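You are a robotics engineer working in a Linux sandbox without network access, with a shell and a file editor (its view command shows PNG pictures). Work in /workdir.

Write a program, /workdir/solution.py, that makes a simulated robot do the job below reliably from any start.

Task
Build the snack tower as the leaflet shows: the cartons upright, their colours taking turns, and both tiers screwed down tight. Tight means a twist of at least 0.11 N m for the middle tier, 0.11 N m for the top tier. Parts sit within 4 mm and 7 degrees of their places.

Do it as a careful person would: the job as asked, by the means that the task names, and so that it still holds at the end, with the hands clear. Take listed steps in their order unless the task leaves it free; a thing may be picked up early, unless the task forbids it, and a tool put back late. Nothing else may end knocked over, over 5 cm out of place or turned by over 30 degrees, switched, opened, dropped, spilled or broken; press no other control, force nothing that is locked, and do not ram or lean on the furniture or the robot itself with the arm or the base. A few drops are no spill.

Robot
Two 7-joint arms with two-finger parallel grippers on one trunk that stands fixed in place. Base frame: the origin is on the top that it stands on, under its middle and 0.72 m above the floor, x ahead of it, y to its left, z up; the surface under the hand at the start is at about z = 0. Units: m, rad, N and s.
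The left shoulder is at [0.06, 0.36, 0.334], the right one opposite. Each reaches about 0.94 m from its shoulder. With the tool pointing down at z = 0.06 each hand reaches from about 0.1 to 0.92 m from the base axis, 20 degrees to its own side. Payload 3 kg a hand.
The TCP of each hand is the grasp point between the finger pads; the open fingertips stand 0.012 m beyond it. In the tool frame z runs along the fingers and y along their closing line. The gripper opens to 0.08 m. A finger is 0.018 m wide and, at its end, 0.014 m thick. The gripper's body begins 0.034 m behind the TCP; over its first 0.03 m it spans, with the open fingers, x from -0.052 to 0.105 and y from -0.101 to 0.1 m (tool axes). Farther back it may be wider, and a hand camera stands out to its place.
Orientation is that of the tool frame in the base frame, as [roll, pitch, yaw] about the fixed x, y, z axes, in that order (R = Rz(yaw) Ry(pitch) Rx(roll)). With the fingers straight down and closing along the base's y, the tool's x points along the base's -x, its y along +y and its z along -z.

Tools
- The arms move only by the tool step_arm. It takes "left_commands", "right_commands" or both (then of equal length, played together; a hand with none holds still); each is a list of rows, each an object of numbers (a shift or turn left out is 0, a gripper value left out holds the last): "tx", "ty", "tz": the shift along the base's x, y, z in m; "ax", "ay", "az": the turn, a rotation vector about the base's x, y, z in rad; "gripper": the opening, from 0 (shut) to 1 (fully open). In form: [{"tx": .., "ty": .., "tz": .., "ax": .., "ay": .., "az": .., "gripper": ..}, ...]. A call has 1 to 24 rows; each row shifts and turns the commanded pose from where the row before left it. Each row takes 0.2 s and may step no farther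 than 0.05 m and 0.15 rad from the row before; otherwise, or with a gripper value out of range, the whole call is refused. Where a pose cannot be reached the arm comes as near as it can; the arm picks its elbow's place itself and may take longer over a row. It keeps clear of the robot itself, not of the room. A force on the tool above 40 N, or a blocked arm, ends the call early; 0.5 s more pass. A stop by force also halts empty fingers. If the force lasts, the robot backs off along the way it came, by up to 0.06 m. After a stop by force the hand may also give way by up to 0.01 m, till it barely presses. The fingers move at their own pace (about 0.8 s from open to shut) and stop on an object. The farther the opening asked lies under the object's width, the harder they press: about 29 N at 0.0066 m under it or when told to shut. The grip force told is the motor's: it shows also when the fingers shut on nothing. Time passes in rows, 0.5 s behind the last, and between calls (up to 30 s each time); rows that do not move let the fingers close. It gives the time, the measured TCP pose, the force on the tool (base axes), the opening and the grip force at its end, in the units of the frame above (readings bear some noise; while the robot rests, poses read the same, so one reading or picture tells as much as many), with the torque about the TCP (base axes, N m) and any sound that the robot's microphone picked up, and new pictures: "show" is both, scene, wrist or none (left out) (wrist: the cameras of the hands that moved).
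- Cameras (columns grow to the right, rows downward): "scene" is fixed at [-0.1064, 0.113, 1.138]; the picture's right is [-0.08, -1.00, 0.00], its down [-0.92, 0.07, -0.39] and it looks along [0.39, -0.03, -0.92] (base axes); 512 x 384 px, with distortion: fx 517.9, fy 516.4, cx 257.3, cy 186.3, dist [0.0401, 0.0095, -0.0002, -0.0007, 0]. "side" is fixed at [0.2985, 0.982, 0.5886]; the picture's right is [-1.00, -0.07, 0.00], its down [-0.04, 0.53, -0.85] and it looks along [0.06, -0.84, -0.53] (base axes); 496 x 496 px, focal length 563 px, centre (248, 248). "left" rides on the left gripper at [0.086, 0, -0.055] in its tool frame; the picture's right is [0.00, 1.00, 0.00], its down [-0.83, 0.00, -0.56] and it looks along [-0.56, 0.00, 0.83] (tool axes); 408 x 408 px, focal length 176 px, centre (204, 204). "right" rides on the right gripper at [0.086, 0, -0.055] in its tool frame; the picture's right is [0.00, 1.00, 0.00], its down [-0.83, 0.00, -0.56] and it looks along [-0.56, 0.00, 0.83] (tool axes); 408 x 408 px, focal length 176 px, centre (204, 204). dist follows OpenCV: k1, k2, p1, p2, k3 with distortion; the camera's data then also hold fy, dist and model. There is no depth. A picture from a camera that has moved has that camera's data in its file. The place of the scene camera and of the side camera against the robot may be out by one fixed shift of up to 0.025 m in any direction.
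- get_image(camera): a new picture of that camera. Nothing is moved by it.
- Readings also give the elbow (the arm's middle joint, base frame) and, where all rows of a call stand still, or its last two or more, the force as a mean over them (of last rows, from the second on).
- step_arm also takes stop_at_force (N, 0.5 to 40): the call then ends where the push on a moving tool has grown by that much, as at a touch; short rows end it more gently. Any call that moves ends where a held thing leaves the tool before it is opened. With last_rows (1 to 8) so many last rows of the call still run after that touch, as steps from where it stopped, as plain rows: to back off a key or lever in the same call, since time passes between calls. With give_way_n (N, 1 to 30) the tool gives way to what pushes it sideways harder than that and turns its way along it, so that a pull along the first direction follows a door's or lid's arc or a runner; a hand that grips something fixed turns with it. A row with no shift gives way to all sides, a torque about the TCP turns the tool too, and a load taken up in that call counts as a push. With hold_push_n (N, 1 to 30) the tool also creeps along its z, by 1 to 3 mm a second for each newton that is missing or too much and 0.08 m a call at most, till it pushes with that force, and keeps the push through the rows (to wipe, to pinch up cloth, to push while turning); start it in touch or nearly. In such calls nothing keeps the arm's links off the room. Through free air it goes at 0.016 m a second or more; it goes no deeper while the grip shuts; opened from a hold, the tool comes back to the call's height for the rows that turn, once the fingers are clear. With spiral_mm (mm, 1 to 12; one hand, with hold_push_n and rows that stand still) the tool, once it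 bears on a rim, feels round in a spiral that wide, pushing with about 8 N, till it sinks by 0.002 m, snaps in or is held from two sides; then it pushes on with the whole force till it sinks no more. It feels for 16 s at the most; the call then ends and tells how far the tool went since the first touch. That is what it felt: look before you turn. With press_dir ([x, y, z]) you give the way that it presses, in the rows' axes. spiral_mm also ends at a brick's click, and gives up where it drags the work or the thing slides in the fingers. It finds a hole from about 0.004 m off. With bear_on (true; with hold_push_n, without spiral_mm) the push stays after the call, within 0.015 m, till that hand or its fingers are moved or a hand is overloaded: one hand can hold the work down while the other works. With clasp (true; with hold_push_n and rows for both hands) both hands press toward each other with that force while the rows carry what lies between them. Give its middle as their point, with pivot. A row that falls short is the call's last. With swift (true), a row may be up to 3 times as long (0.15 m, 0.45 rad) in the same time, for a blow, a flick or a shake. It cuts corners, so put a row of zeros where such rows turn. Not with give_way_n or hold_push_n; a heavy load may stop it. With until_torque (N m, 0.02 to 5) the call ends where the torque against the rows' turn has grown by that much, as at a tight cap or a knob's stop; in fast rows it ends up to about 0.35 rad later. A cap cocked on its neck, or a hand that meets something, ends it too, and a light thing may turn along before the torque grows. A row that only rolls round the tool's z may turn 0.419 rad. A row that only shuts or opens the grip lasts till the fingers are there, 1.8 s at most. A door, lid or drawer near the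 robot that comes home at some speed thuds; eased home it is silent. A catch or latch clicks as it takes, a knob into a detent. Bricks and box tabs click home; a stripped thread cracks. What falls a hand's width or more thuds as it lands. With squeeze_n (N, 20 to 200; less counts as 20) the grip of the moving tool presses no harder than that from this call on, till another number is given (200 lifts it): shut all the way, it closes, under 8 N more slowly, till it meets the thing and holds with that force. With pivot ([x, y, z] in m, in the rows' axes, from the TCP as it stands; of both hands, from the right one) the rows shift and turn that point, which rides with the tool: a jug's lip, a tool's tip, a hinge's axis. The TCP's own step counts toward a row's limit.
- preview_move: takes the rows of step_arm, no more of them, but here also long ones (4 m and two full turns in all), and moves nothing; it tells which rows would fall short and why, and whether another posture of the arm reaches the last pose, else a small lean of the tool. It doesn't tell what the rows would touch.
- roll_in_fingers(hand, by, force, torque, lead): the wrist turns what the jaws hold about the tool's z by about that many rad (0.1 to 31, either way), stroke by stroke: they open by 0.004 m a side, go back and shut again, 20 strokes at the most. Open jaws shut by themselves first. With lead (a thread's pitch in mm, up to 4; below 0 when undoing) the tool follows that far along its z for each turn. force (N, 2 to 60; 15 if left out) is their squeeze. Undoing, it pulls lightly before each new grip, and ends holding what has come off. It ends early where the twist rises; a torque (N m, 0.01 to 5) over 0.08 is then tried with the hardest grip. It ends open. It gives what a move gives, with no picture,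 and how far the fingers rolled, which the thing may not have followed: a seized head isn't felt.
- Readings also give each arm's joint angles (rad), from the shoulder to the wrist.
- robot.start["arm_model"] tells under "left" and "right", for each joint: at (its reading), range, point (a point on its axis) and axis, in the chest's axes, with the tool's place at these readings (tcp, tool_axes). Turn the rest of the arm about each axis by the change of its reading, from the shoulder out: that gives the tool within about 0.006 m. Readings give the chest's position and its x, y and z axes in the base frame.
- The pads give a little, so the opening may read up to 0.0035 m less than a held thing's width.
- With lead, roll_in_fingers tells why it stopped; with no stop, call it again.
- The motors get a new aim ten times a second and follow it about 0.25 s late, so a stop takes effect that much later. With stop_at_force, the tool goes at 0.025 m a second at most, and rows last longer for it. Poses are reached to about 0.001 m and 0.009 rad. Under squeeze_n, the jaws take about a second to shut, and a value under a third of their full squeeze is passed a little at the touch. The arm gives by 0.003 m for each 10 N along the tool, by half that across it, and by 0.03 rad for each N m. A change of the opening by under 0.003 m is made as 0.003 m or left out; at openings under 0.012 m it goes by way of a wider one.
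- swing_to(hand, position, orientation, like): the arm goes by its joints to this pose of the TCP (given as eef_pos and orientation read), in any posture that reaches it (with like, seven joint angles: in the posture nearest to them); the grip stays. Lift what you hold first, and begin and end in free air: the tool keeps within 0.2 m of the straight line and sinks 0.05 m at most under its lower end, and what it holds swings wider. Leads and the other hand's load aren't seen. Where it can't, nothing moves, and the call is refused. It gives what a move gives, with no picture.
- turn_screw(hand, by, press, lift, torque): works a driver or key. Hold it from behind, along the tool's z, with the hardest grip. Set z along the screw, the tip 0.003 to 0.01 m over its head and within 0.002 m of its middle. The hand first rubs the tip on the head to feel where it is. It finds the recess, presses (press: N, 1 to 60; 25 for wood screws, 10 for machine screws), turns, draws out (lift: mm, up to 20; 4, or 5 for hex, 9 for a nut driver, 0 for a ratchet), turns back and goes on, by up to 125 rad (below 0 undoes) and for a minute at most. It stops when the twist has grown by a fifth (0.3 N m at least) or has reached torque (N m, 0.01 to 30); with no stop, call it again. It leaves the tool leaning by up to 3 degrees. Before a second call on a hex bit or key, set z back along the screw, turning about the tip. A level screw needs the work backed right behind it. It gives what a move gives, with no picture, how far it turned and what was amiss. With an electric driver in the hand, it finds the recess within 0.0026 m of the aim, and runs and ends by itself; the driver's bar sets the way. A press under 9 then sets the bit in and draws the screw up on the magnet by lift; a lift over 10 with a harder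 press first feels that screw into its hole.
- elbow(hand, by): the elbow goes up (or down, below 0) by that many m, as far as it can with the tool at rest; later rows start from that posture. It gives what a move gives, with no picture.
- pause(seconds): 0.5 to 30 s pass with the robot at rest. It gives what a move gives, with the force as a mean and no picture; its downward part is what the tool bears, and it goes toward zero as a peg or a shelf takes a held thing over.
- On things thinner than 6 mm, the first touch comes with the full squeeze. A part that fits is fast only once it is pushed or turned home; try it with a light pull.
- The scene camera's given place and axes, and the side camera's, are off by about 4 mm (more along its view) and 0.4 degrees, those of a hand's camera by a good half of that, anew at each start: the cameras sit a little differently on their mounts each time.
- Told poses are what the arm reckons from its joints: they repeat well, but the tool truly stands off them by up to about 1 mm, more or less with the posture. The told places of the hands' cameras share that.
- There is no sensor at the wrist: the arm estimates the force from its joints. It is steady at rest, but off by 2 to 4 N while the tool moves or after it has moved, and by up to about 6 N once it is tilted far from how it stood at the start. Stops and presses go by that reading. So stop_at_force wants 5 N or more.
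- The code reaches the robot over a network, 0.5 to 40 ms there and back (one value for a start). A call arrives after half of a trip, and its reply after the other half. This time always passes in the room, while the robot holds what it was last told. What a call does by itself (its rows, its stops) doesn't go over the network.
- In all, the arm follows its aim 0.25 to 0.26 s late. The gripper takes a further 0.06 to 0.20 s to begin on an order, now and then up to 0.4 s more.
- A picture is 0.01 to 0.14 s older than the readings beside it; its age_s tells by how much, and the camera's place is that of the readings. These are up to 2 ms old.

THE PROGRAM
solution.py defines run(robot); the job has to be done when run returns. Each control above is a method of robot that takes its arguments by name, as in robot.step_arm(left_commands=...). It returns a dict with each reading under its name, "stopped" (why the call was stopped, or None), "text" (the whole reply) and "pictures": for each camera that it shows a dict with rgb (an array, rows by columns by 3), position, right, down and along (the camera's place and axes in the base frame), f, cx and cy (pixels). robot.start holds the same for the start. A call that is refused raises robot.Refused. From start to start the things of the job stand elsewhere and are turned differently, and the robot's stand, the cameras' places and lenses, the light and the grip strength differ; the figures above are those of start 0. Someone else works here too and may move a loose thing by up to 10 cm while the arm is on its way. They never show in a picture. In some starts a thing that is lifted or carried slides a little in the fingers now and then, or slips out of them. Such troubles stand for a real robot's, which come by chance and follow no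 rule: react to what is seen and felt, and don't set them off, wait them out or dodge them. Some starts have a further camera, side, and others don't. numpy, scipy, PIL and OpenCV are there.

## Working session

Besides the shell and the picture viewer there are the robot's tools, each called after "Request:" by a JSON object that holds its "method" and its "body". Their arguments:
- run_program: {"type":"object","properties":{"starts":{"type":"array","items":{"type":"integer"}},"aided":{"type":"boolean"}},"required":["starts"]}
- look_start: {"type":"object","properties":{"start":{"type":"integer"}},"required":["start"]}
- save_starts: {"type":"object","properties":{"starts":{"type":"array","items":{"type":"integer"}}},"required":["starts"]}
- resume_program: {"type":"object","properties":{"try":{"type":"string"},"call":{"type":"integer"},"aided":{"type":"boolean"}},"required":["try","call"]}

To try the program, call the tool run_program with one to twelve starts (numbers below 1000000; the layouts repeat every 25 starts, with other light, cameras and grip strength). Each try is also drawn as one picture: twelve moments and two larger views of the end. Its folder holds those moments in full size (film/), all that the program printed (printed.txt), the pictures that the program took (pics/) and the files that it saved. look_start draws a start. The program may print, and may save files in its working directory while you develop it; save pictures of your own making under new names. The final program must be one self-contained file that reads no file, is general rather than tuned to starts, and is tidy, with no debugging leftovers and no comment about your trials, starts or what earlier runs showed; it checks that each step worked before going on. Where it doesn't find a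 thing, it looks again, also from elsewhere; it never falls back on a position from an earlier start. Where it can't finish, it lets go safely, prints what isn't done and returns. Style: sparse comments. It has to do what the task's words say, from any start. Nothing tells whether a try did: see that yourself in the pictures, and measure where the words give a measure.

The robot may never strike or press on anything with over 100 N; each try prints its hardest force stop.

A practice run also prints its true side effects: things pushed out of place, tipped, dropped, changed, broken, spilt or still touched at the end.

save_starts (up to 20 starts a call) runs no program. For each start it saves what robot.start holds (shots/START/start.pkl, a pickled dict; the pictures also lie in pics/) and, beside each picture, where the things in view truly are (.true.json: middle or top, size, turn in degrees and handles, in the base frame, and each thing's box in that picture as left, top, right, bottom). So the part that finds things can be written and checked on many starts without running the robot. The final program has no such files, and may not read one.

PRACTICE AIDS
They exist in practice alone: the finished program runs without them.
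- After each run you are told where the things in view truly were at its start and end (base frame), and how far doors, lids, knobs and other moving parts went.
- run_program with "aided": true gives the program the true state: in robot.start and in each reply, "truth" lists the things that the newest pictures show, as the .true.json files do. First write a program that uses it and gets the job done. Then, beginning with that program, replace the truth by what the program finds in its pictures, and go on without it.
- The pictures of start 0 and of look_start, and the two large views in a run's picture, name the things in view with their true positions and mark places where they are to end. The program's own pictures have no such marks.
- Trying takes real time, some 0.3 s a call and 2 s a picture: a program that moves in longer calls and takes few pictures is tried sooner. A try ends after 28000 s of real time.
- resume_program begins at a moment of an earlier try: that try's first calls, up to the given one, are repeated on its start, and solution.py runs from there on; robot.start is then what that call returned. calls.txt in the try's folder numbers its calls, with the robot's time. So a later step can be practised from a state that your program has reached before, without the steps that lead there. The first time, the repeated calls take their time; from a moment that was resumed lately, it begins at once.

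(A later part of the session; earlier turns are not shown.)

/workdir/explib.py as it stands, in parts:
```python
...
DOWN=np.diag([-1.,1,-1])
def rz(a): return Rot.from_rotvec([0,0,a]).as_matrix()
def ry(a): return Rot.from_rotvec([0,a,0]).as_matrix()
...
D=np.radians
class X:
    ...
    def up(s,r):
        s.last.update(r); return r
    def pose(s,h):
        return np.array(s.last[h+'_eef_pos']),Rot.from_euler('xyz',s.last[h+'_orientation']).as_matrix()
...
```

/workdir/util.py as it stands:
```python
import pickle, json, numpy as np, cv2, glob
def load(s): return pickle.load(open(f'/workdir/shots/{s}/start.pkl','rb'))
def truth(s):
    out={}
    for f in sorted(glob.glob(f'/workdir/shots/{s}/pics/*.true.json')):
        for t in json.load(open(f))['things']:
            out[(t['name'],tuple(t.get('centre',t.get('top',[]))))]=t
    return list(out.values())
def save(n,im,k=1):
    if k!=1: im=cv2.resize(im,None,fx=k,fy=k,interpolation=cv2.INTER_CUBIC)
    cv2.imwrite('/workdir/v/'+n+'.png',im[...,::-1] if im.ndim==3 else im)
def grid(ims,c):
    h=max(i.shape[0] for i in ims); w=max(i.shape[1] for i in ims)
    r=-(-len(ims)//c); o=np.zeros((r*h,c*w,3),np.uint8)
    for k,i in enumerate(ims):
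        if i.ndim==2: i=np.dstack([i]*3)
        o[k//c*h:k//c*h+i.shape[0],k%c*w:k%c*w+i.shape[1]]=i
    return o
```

View /workdir/v/a.png

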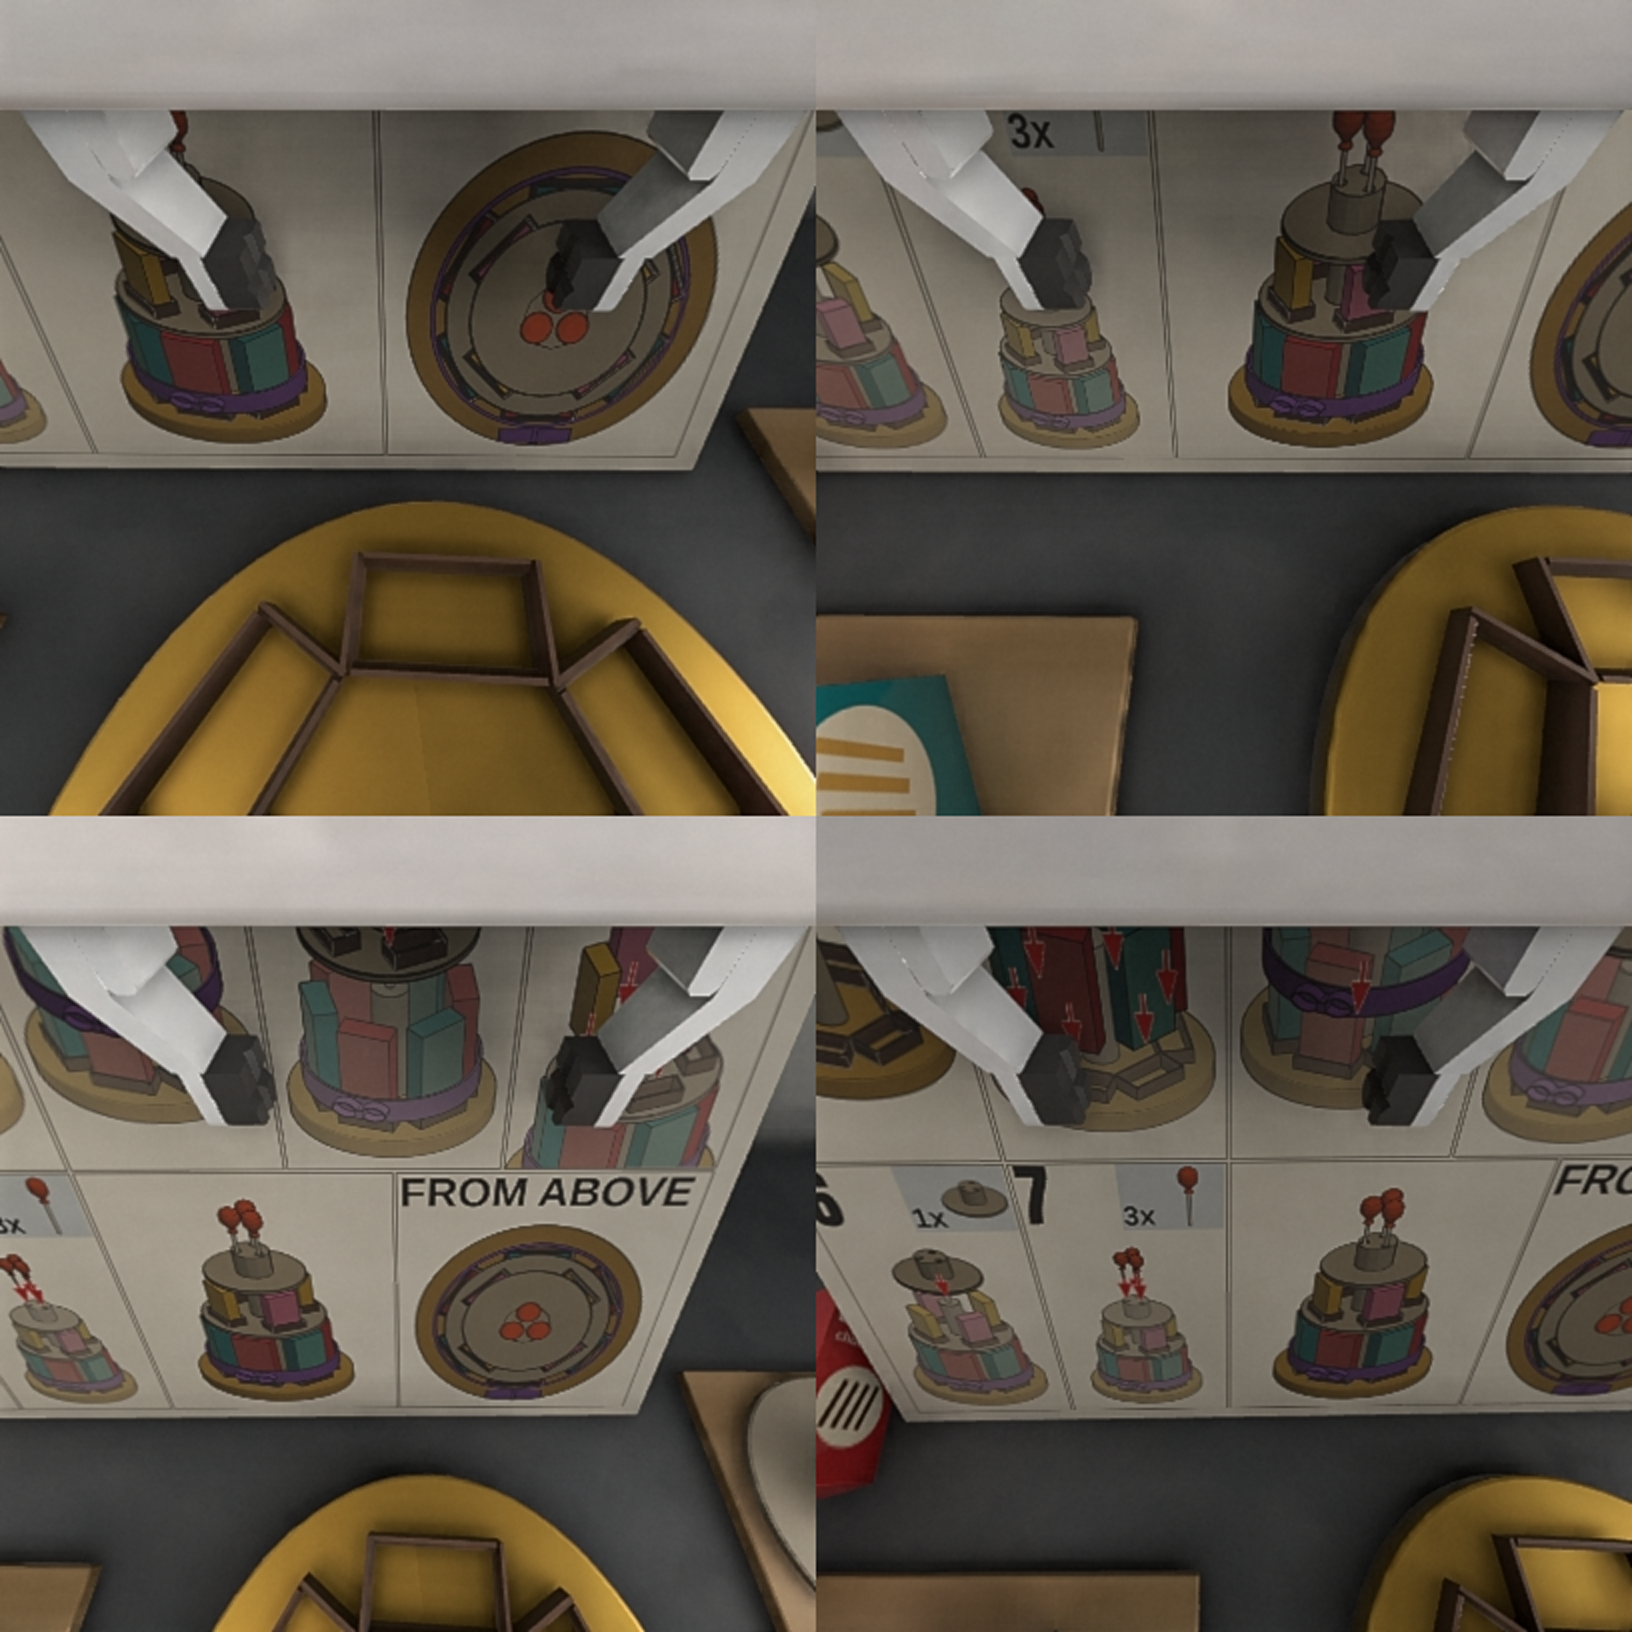

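View /workdir/v/b.png

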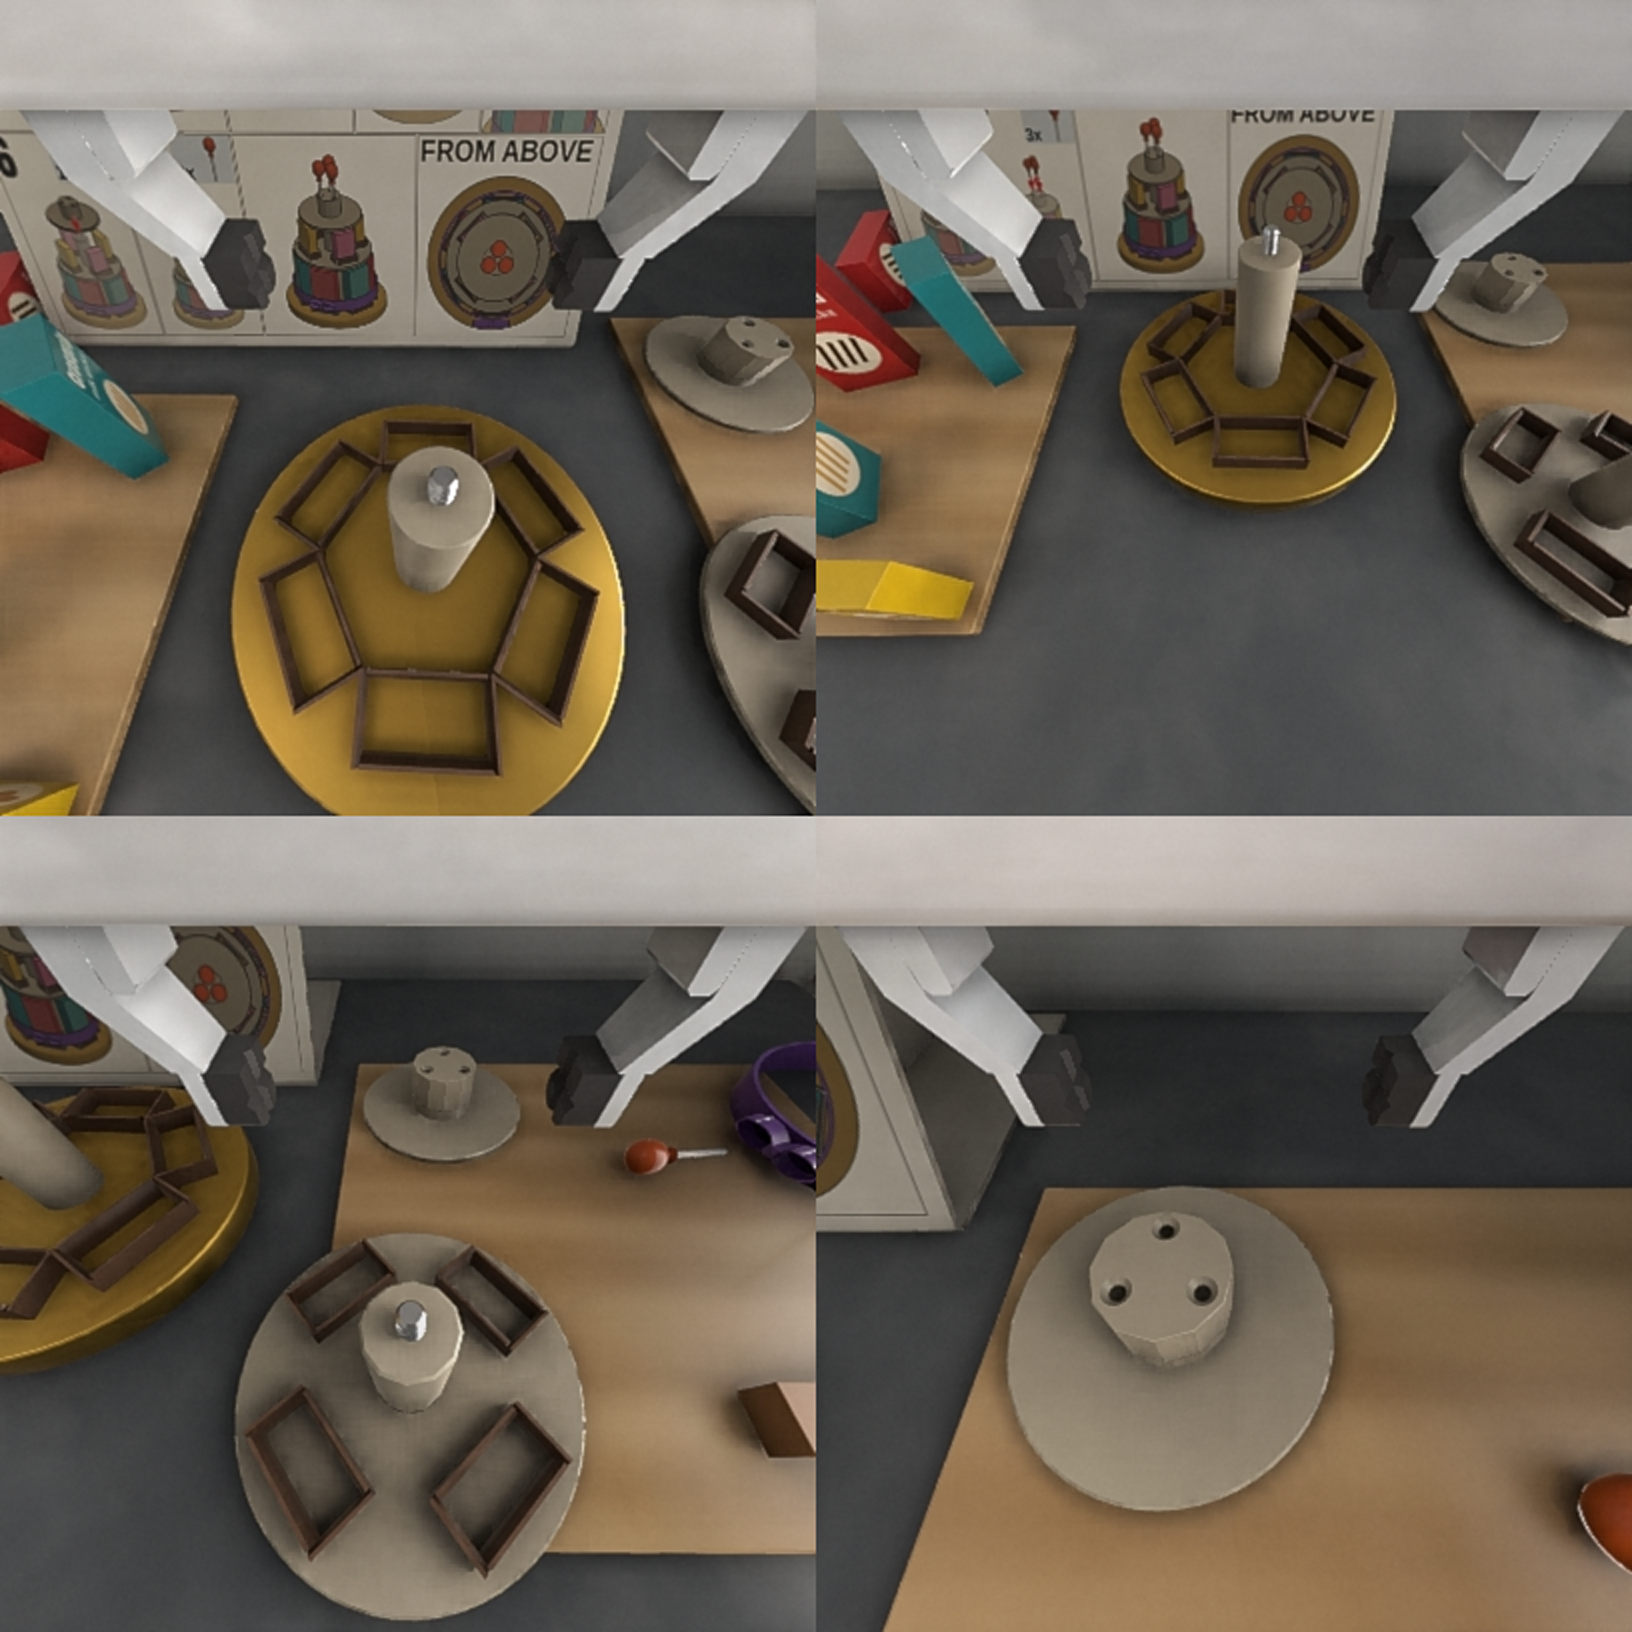

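View /workdir/v/c.png

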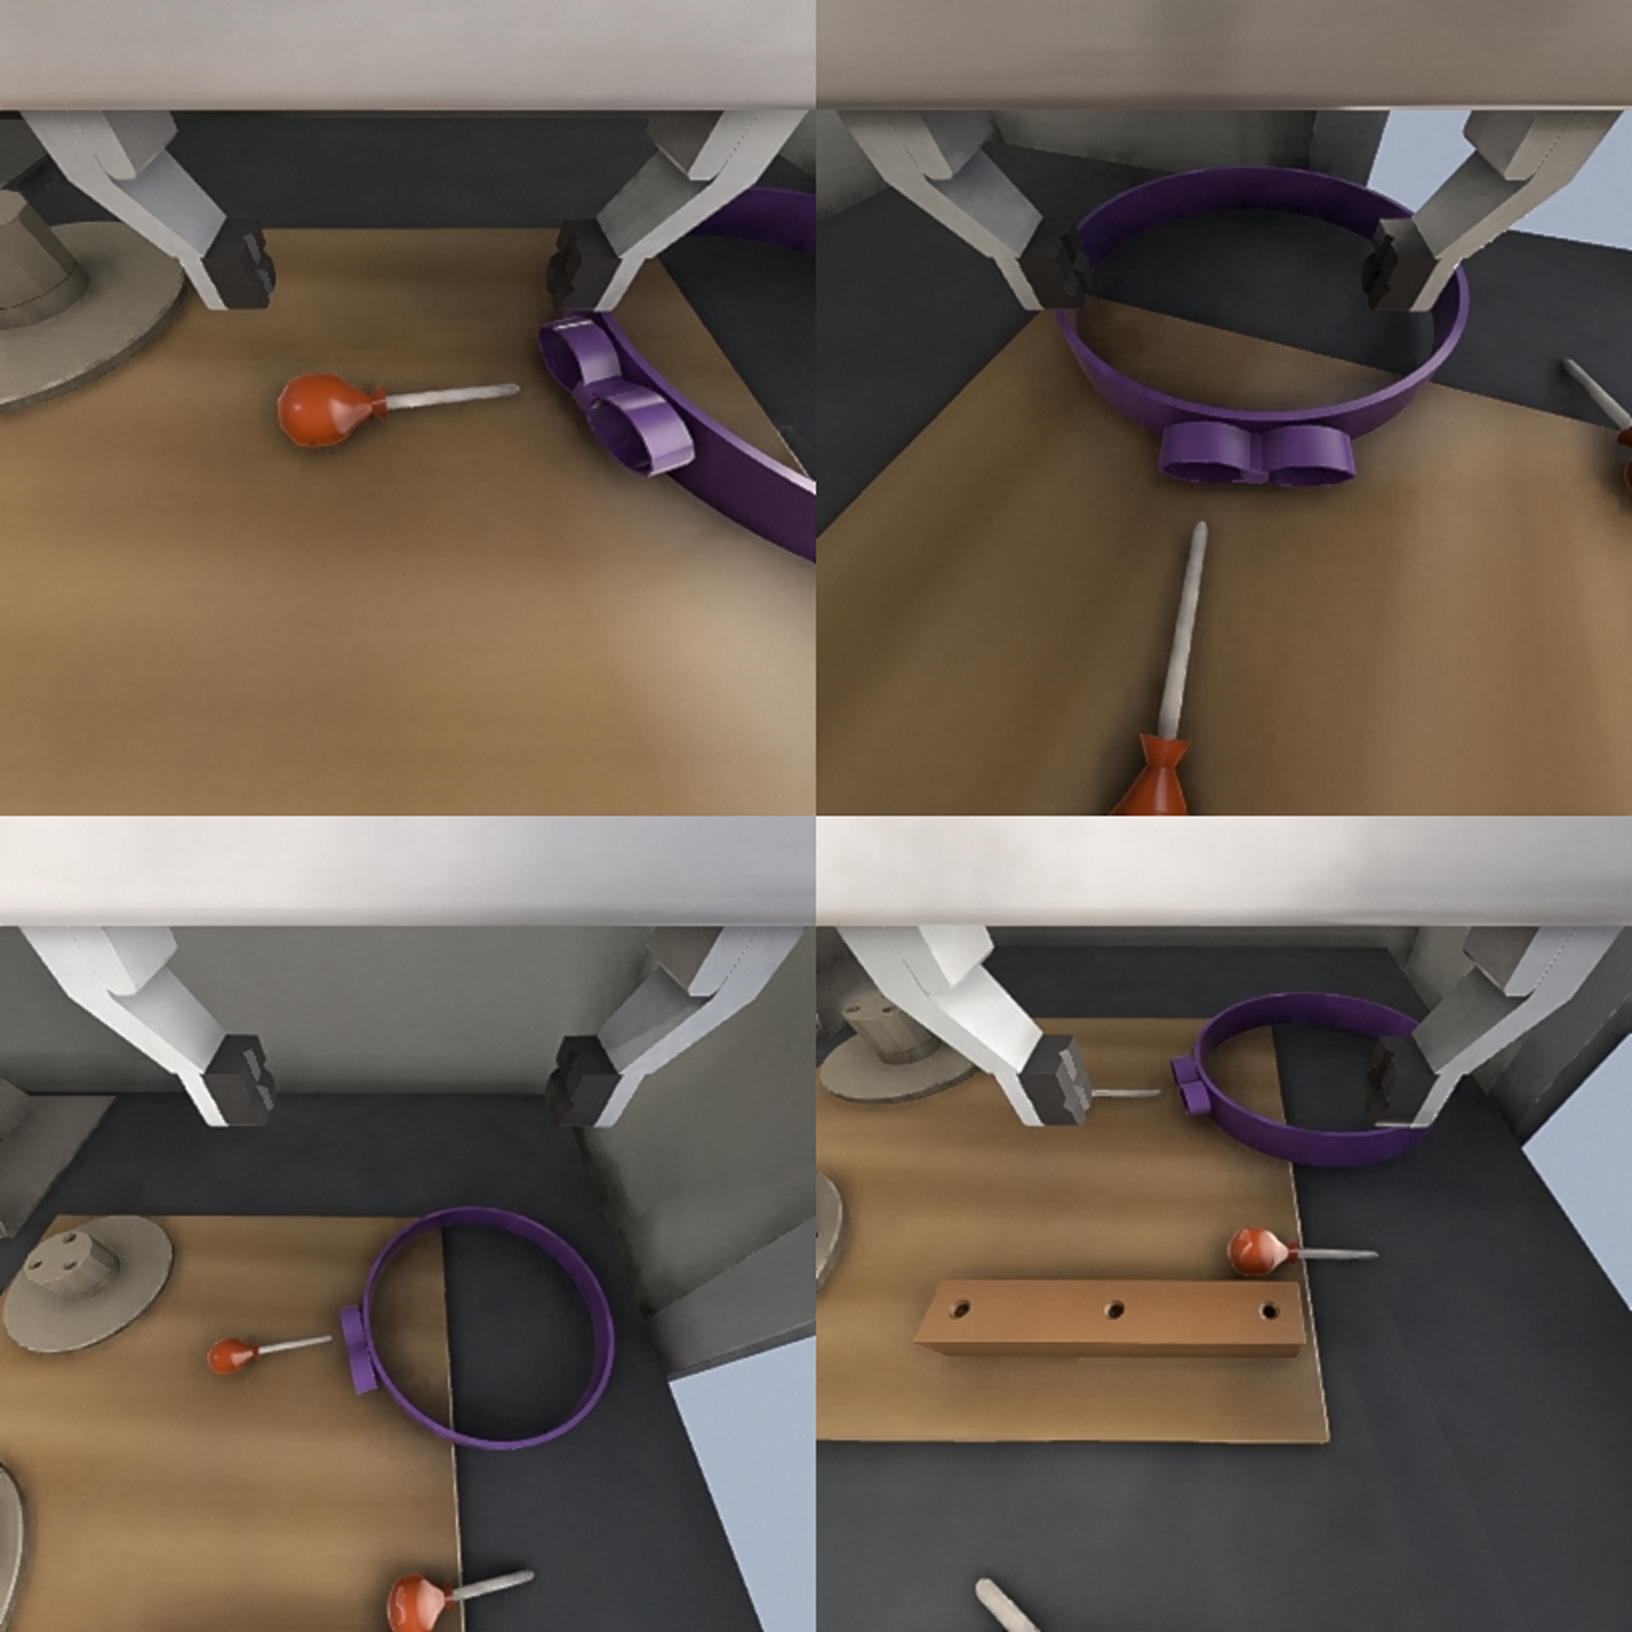

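View /workdir/runs/003_start0/film.png

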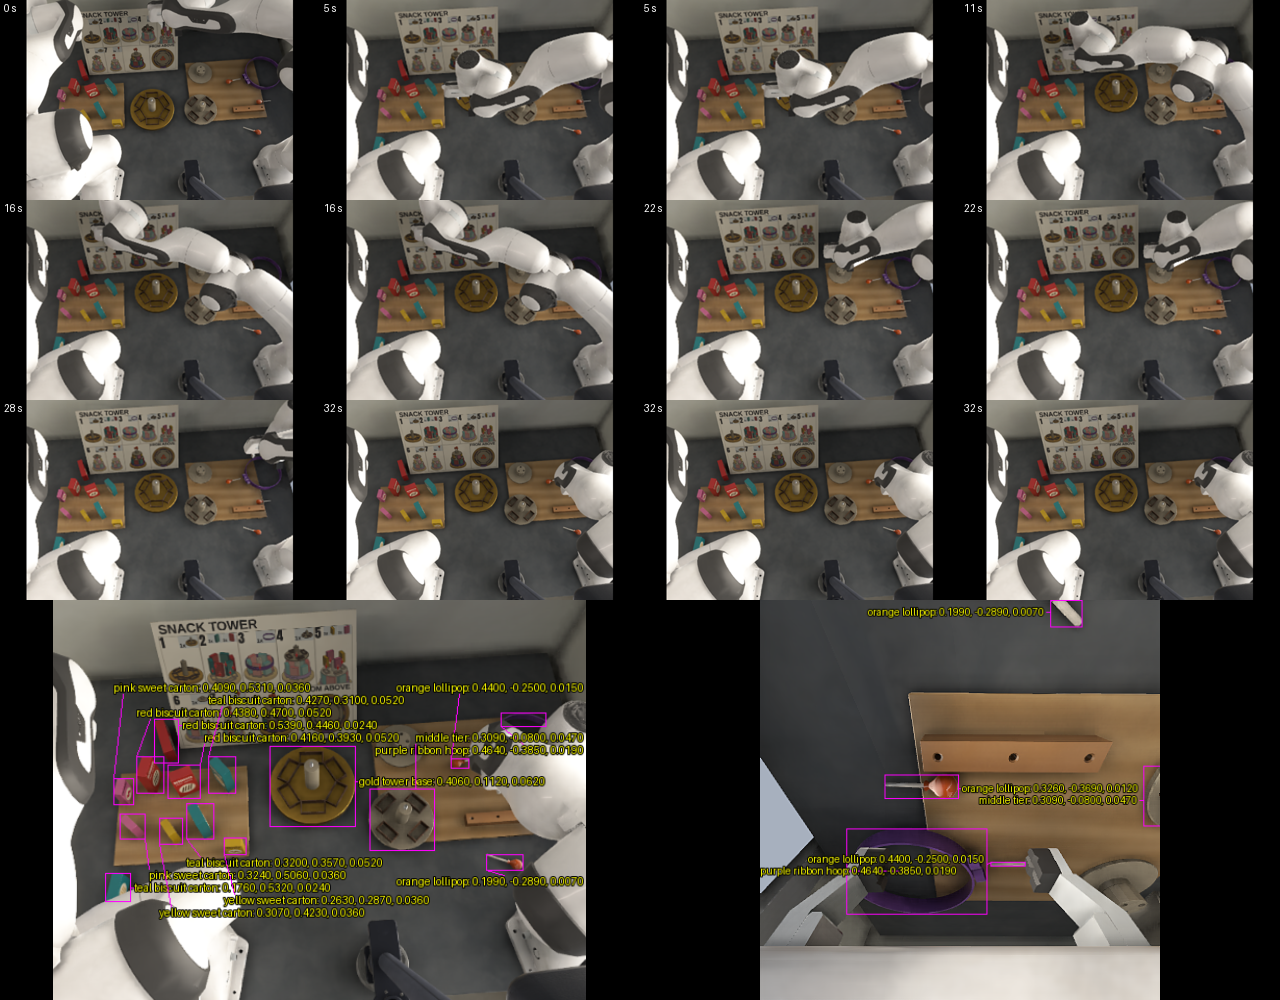

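```bash
cd /workdir; cat >> util.py <<'E'
def camR(p): return np.array([p['right'],p['down'],p['along']],float).T
def back(p,u,v,z=0):
    d=camR(p)@np.array([(u-p['cx'])/p['f'],(v-p['cy'])/p.get('fy',p['f']),1]); o=np.array(p['position'])
    return o+d*(z-o[2])/d[2]
def proj(p,X):
    c=(np.asarray(X)-p['position'])@camR(p); x=c[...,0]/c[...,2]; y=c[...,1]/c[...,2]
    if 'dist' in p:
        r=x*x+y*y; k=1+p['dist'][0]*r+p['dist'][1]*r*r; x=x*k;y=y*k
    uv=np.stack([x*p['f']+p['cx'],y*p.get('fy',p['f'])+p['cy']],-1)
    uv[c[...,2]<=0]=-1e4
    return uv
def ortho(p,z=0,res=0.004):
    x,y=np.meshgrid(np.arange(1.0,-0.2,-res),np.arange(1.0,-1.1,-res),indexing='ij')
    uv=proj(p,np.stack([x,y,0*x+z],-1)).astype(np.float32)
    return cv2.remap(p['rgb'],uv[...,0]-.5,uv[...,1]-.5,cv2.INTER_LINEAR)
E
python3 -c "
from util import *
L=pickle.load(open('runs/003_start0/log.pkl','rb'))
p=L[12]['pic']
for u,v in ((570,1095),(648,1315),(110,1097),(0,1230),(815,1560)): print(back(p,408-u/2,408-(v-816)/2))
ims=[]
for s in (0,1,2,5,12,13,19,21,23,25,50,1000):
    o=ortho(load(s)['pictures']['scene'])
    o[::25,::5]=255;o[::5,::25]=255; o[250,:]=(255,0,0); o[:,250]=(255,0,0)
    ims.append(o)
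save('a',grid(ims,3))
"
```

```text
[ 0.73062026 -0.52698329  0.        ]
[ 0.46607915 -0.5179619   0.        ]
[0.72237118 0.00767632 0.        ]
[0.53780209 0.01314944 0.        ]
[ 0.33280908 -0.5558949   0.        ]
```

View /workdir/v/a.png

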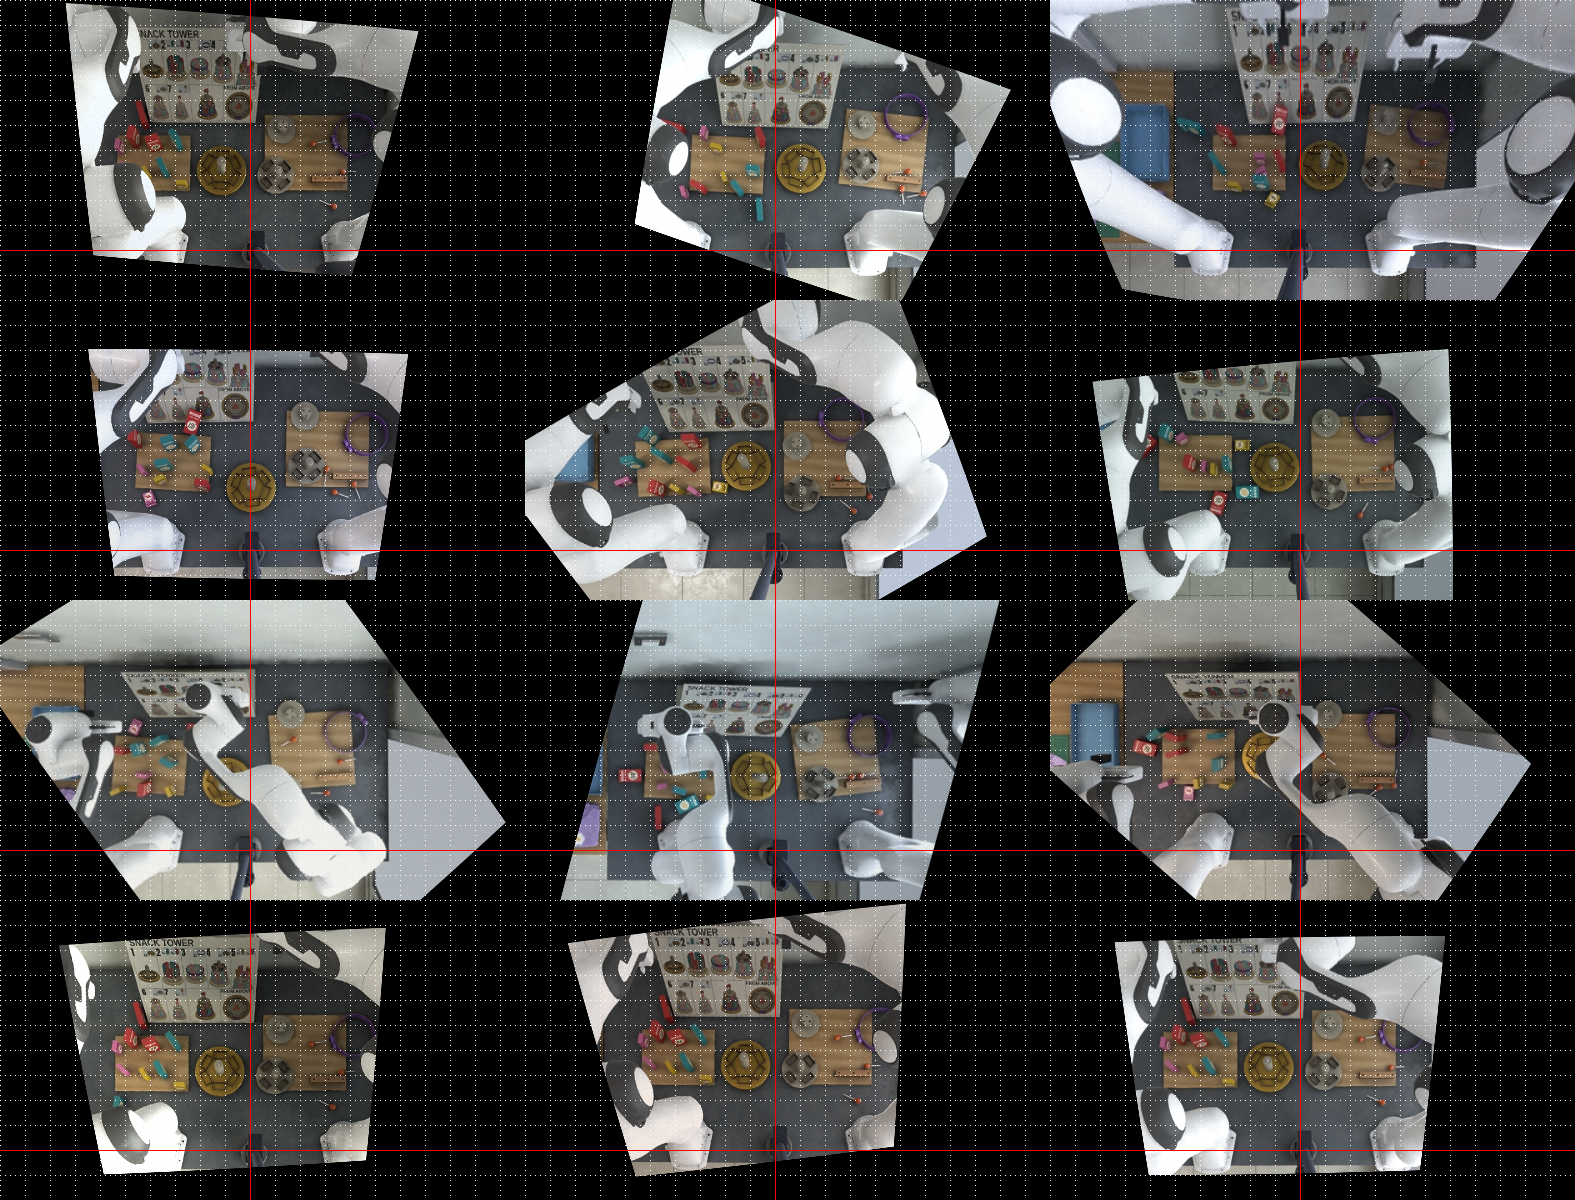

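```bash
cd /workdir; cat >> explib.py <<'E'
    def both(s,goals,step=0.05,rot=0.149,show='none',**kw):
        ds={}
        for h,(p,R) in goals.items():
            p0,R0=s.pose(h); ds[h]=np.r_[np.array(p)-p0,Rot.from_matrix(R@R0.T).as_rotvec()]
        n=int(max(max(1,np.ceil(np.linalg.norm(d[:3])/step*1.01),np.ceil(np.linalg.norm(d[3:])/rot)) for d in ds.values()))
        r=s.up(s.r.step_arm(**{h+'_commands':[dict(zip(['tx','ty','tz','ax','ay','az'],map(float,d/n)))]*n for h,d in ds.items()},show=show,**kw))
        for h,(p,R) in goals.items():
            p1,R1=s.pose(h)
            print('go',h,n,np.round(p,3),'err',np.round((p1-p)*1000,1),np.round(Rot.from_matrix(R1@R.T).as_rotvec(),4),'q',r[h+'_joint angles'],'t',r['time_s'],round(time.time()%10000,1),r['stopped'])
        for c,pic in r['pictures'].items():
            s.log.append(dict(tag='survey',cam=c,pic=pic,truth=r.get('truth'),state={k:v for k,v in s.last.items() if k not in('pictures','truth')}))
        return r
def P(x,y,z,yaw=0,tilt=0): return np.array([x,y,z]),rz(D(yaw))@ry(D(tilt))@DOWN
E
python3 - <<'E'
import sys; sys.path.insert(0,'/workdir')
from util import *
for s in range(30):
    d=load(s); print(s,d['left_eef_pos'],d['right_eef_pos'],d['right_elbow'],truth(s)[0]['centre'][1])
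E
cat explib.py - > solution.py <<'E'
def run(robot):
    x=X(robot)
    print('t0',round(time.time()%10000,1))
    L=[(0.30,0.12,0.25,60,10),(0.38,0.36,0.25,0,17),(0.33,0.55,0.25,-65,10),(0.48,0.48,0.27,-125,8),(0.46,0.25,0.27,-185,5),(0.42,0.05,0.27,-230,10)]
    R=[(0.40,-0.36,0.25,0,15),(0.33,-0.12,0.25,-50,10),(0.33,0.0,0.25,10,15),(0.45,-0.15,0.27,80,15),(0.45,-0.34,0.27,140,15),(0.42,-0.36,0.25,190,0)]
    for a,b in zip(L,R):
        x.both({'left':P(*a),'right':P(*b)},show='wrist',swift=True,step=0.08,rot=0.25)
    x.pic('left'); x.pic('right')
    x.save()
E
```

```text
0 [0.4739, 0.4546, 0.3293] [0.5711, 0.0228, 0.2854] [0.2041, -0.26, 0.6089] 0.135
1 [0.6405, 0.0885, 0.2965] [0.5302, -0.4106, 0.3401] [0.0679, -0.362, 0.6611] -0.095
2 [0.5321, 0.0284, 0.3332] [0.5002, -0.3266, 0.2727] [0.0641, -0.3531, 0.6609] -0.095
3 [0.47, 0.3431, 0.3303] [0.6437, -0.1351, 0.2996] [0.2119, -0.3058, 0.618] 0.059
4 [0.4144, 0.5305, 0.2949] [0.5259, 0.0471, 0.3245] [0.176, -0.2661, 0.625] 0.105
5 [0.4966, 0.2856, 0.3422] [0.602, -0.1565, 0.3555] [0.16, -0.3239, 0.6431] 0.001
6 [0.6731, 0.1392, 0.3287] [0.4313, -0.3509, 0.2867] [-0.0162, -0.357, 0.6519] -0.083
7 [0.517, 0.1439, 0.3364] [0.5173, -0.2429, 0.3322] [0.0692, -0.3511, 0.66] -0.084
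8 [0.5517, 0.2829, 0.3501] [0.6376, -0.1254, 0.3071] [0.2071, -0.3041, 0.62] -0.004
9 [0.5102, 0.2082, 0.35] [0.5337, -0.2416, 0.2567] [0.115, -0.3442, 0.656] 0.01
10 [0.5753, 0.0622, 0.3107] [0.468, -0.3, 0.3137] [0.0149, -0.358, 0.6579] -0.091
11 [0.5962, 0.3126, 0.3034] [0.5118, -0.1498, 0.345] [0.087, -0.342, 0.6589] -0.006
12 [0.451, 0.4808, 0.2513] [0.6071, -0.0344, 0.2976] [0.21, -0.2781, 0.6119] 0.114
13 [0.4487, 0.4995, 0.3337] [0.6623, -0.0852, 0.3552] [0.2289, -0.288, 0.6041] 0.088
14 [0.5953, 0.2876, 0.2714] [0.5502, -0.1832, 0.2505] [0.144, -0.33, 0.6482] 0.005
15 [0.4615, 0.5035, 0.3588] [0.5188, -0.0376, 0.2576] [0.16, -0.294, 0.6379] 0.092
16 [0.5305, 0.2679, 0.3484] [0.5752, -0.0916, 0.3376] [0.161, -0.3101, 0.641] 0.024
17 [0.5715, 0.2052, 0.284] [0.6401, -0.2275, 0.3253] [0.1861, -0.335, 0.634] 0.004
18 [0.6413, 0.2065, 0.2926] [0.5675, -0.3336, 0.351] [0.1, -0.3549, 0.658] -0.085
19 [0.4998, 0.4488, 0.3059] [0.5809, 0.0523, 0.2888] [0.2179, -0.244, 0.5951] 0.083
20 [0.5433, 0.2766, 0.324] [0.6367, -0.2229, 0.3338] [0.1808, -0.3341, 0.6359] 0.03
21 [0.4775, 0.433, 0.2892] [0.573, -0.3603, 0.2889] [0.1249, -0.3599, 0.6538] 0.07
22 [0.4663, 0.4835, 0.3178] [0.481, 0.0618, 0.2745] [0.1639, -0.261, 0.627] 0.088
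23 [0.3661, 0.5151, 0.347] [0.5158, 0.0304, 0.2758] [0.1739, -0.268, 0.626] 0.13
24 [0.4717, 0.2681, 0.3388] [0.5539, -0.1552, 0.3307] [0.125, -0.3322, 0.653] 0.027
25 [0.4287, 0.5432, 0.3578] [0.6322, -0.0346, 0.3394] [0.2199, -0.2741, 0.605] 0.135
26 [0.5727, 0.1228, 0.2975] [0.5038, -0.3467, 0.3573] [0.035, -0.3618, 0.6601] -0.095
27 [0.5817, 0.1449, 0.293] [0.4558, -0.2955, 0.337] [-0.0049, -0.3588, 0.654] -0.095
28 [0.5314, 0.3448, 0.2976] [0.6536, -0.1499, 0.323] [0.211, -0.3101, 0.6188] 0.059
29 [0.3673, 0.4228, 0.2614] [0.5619, 0.0452, 0.3414] [0.1948, -0.258, 0.6132] 0.106
```

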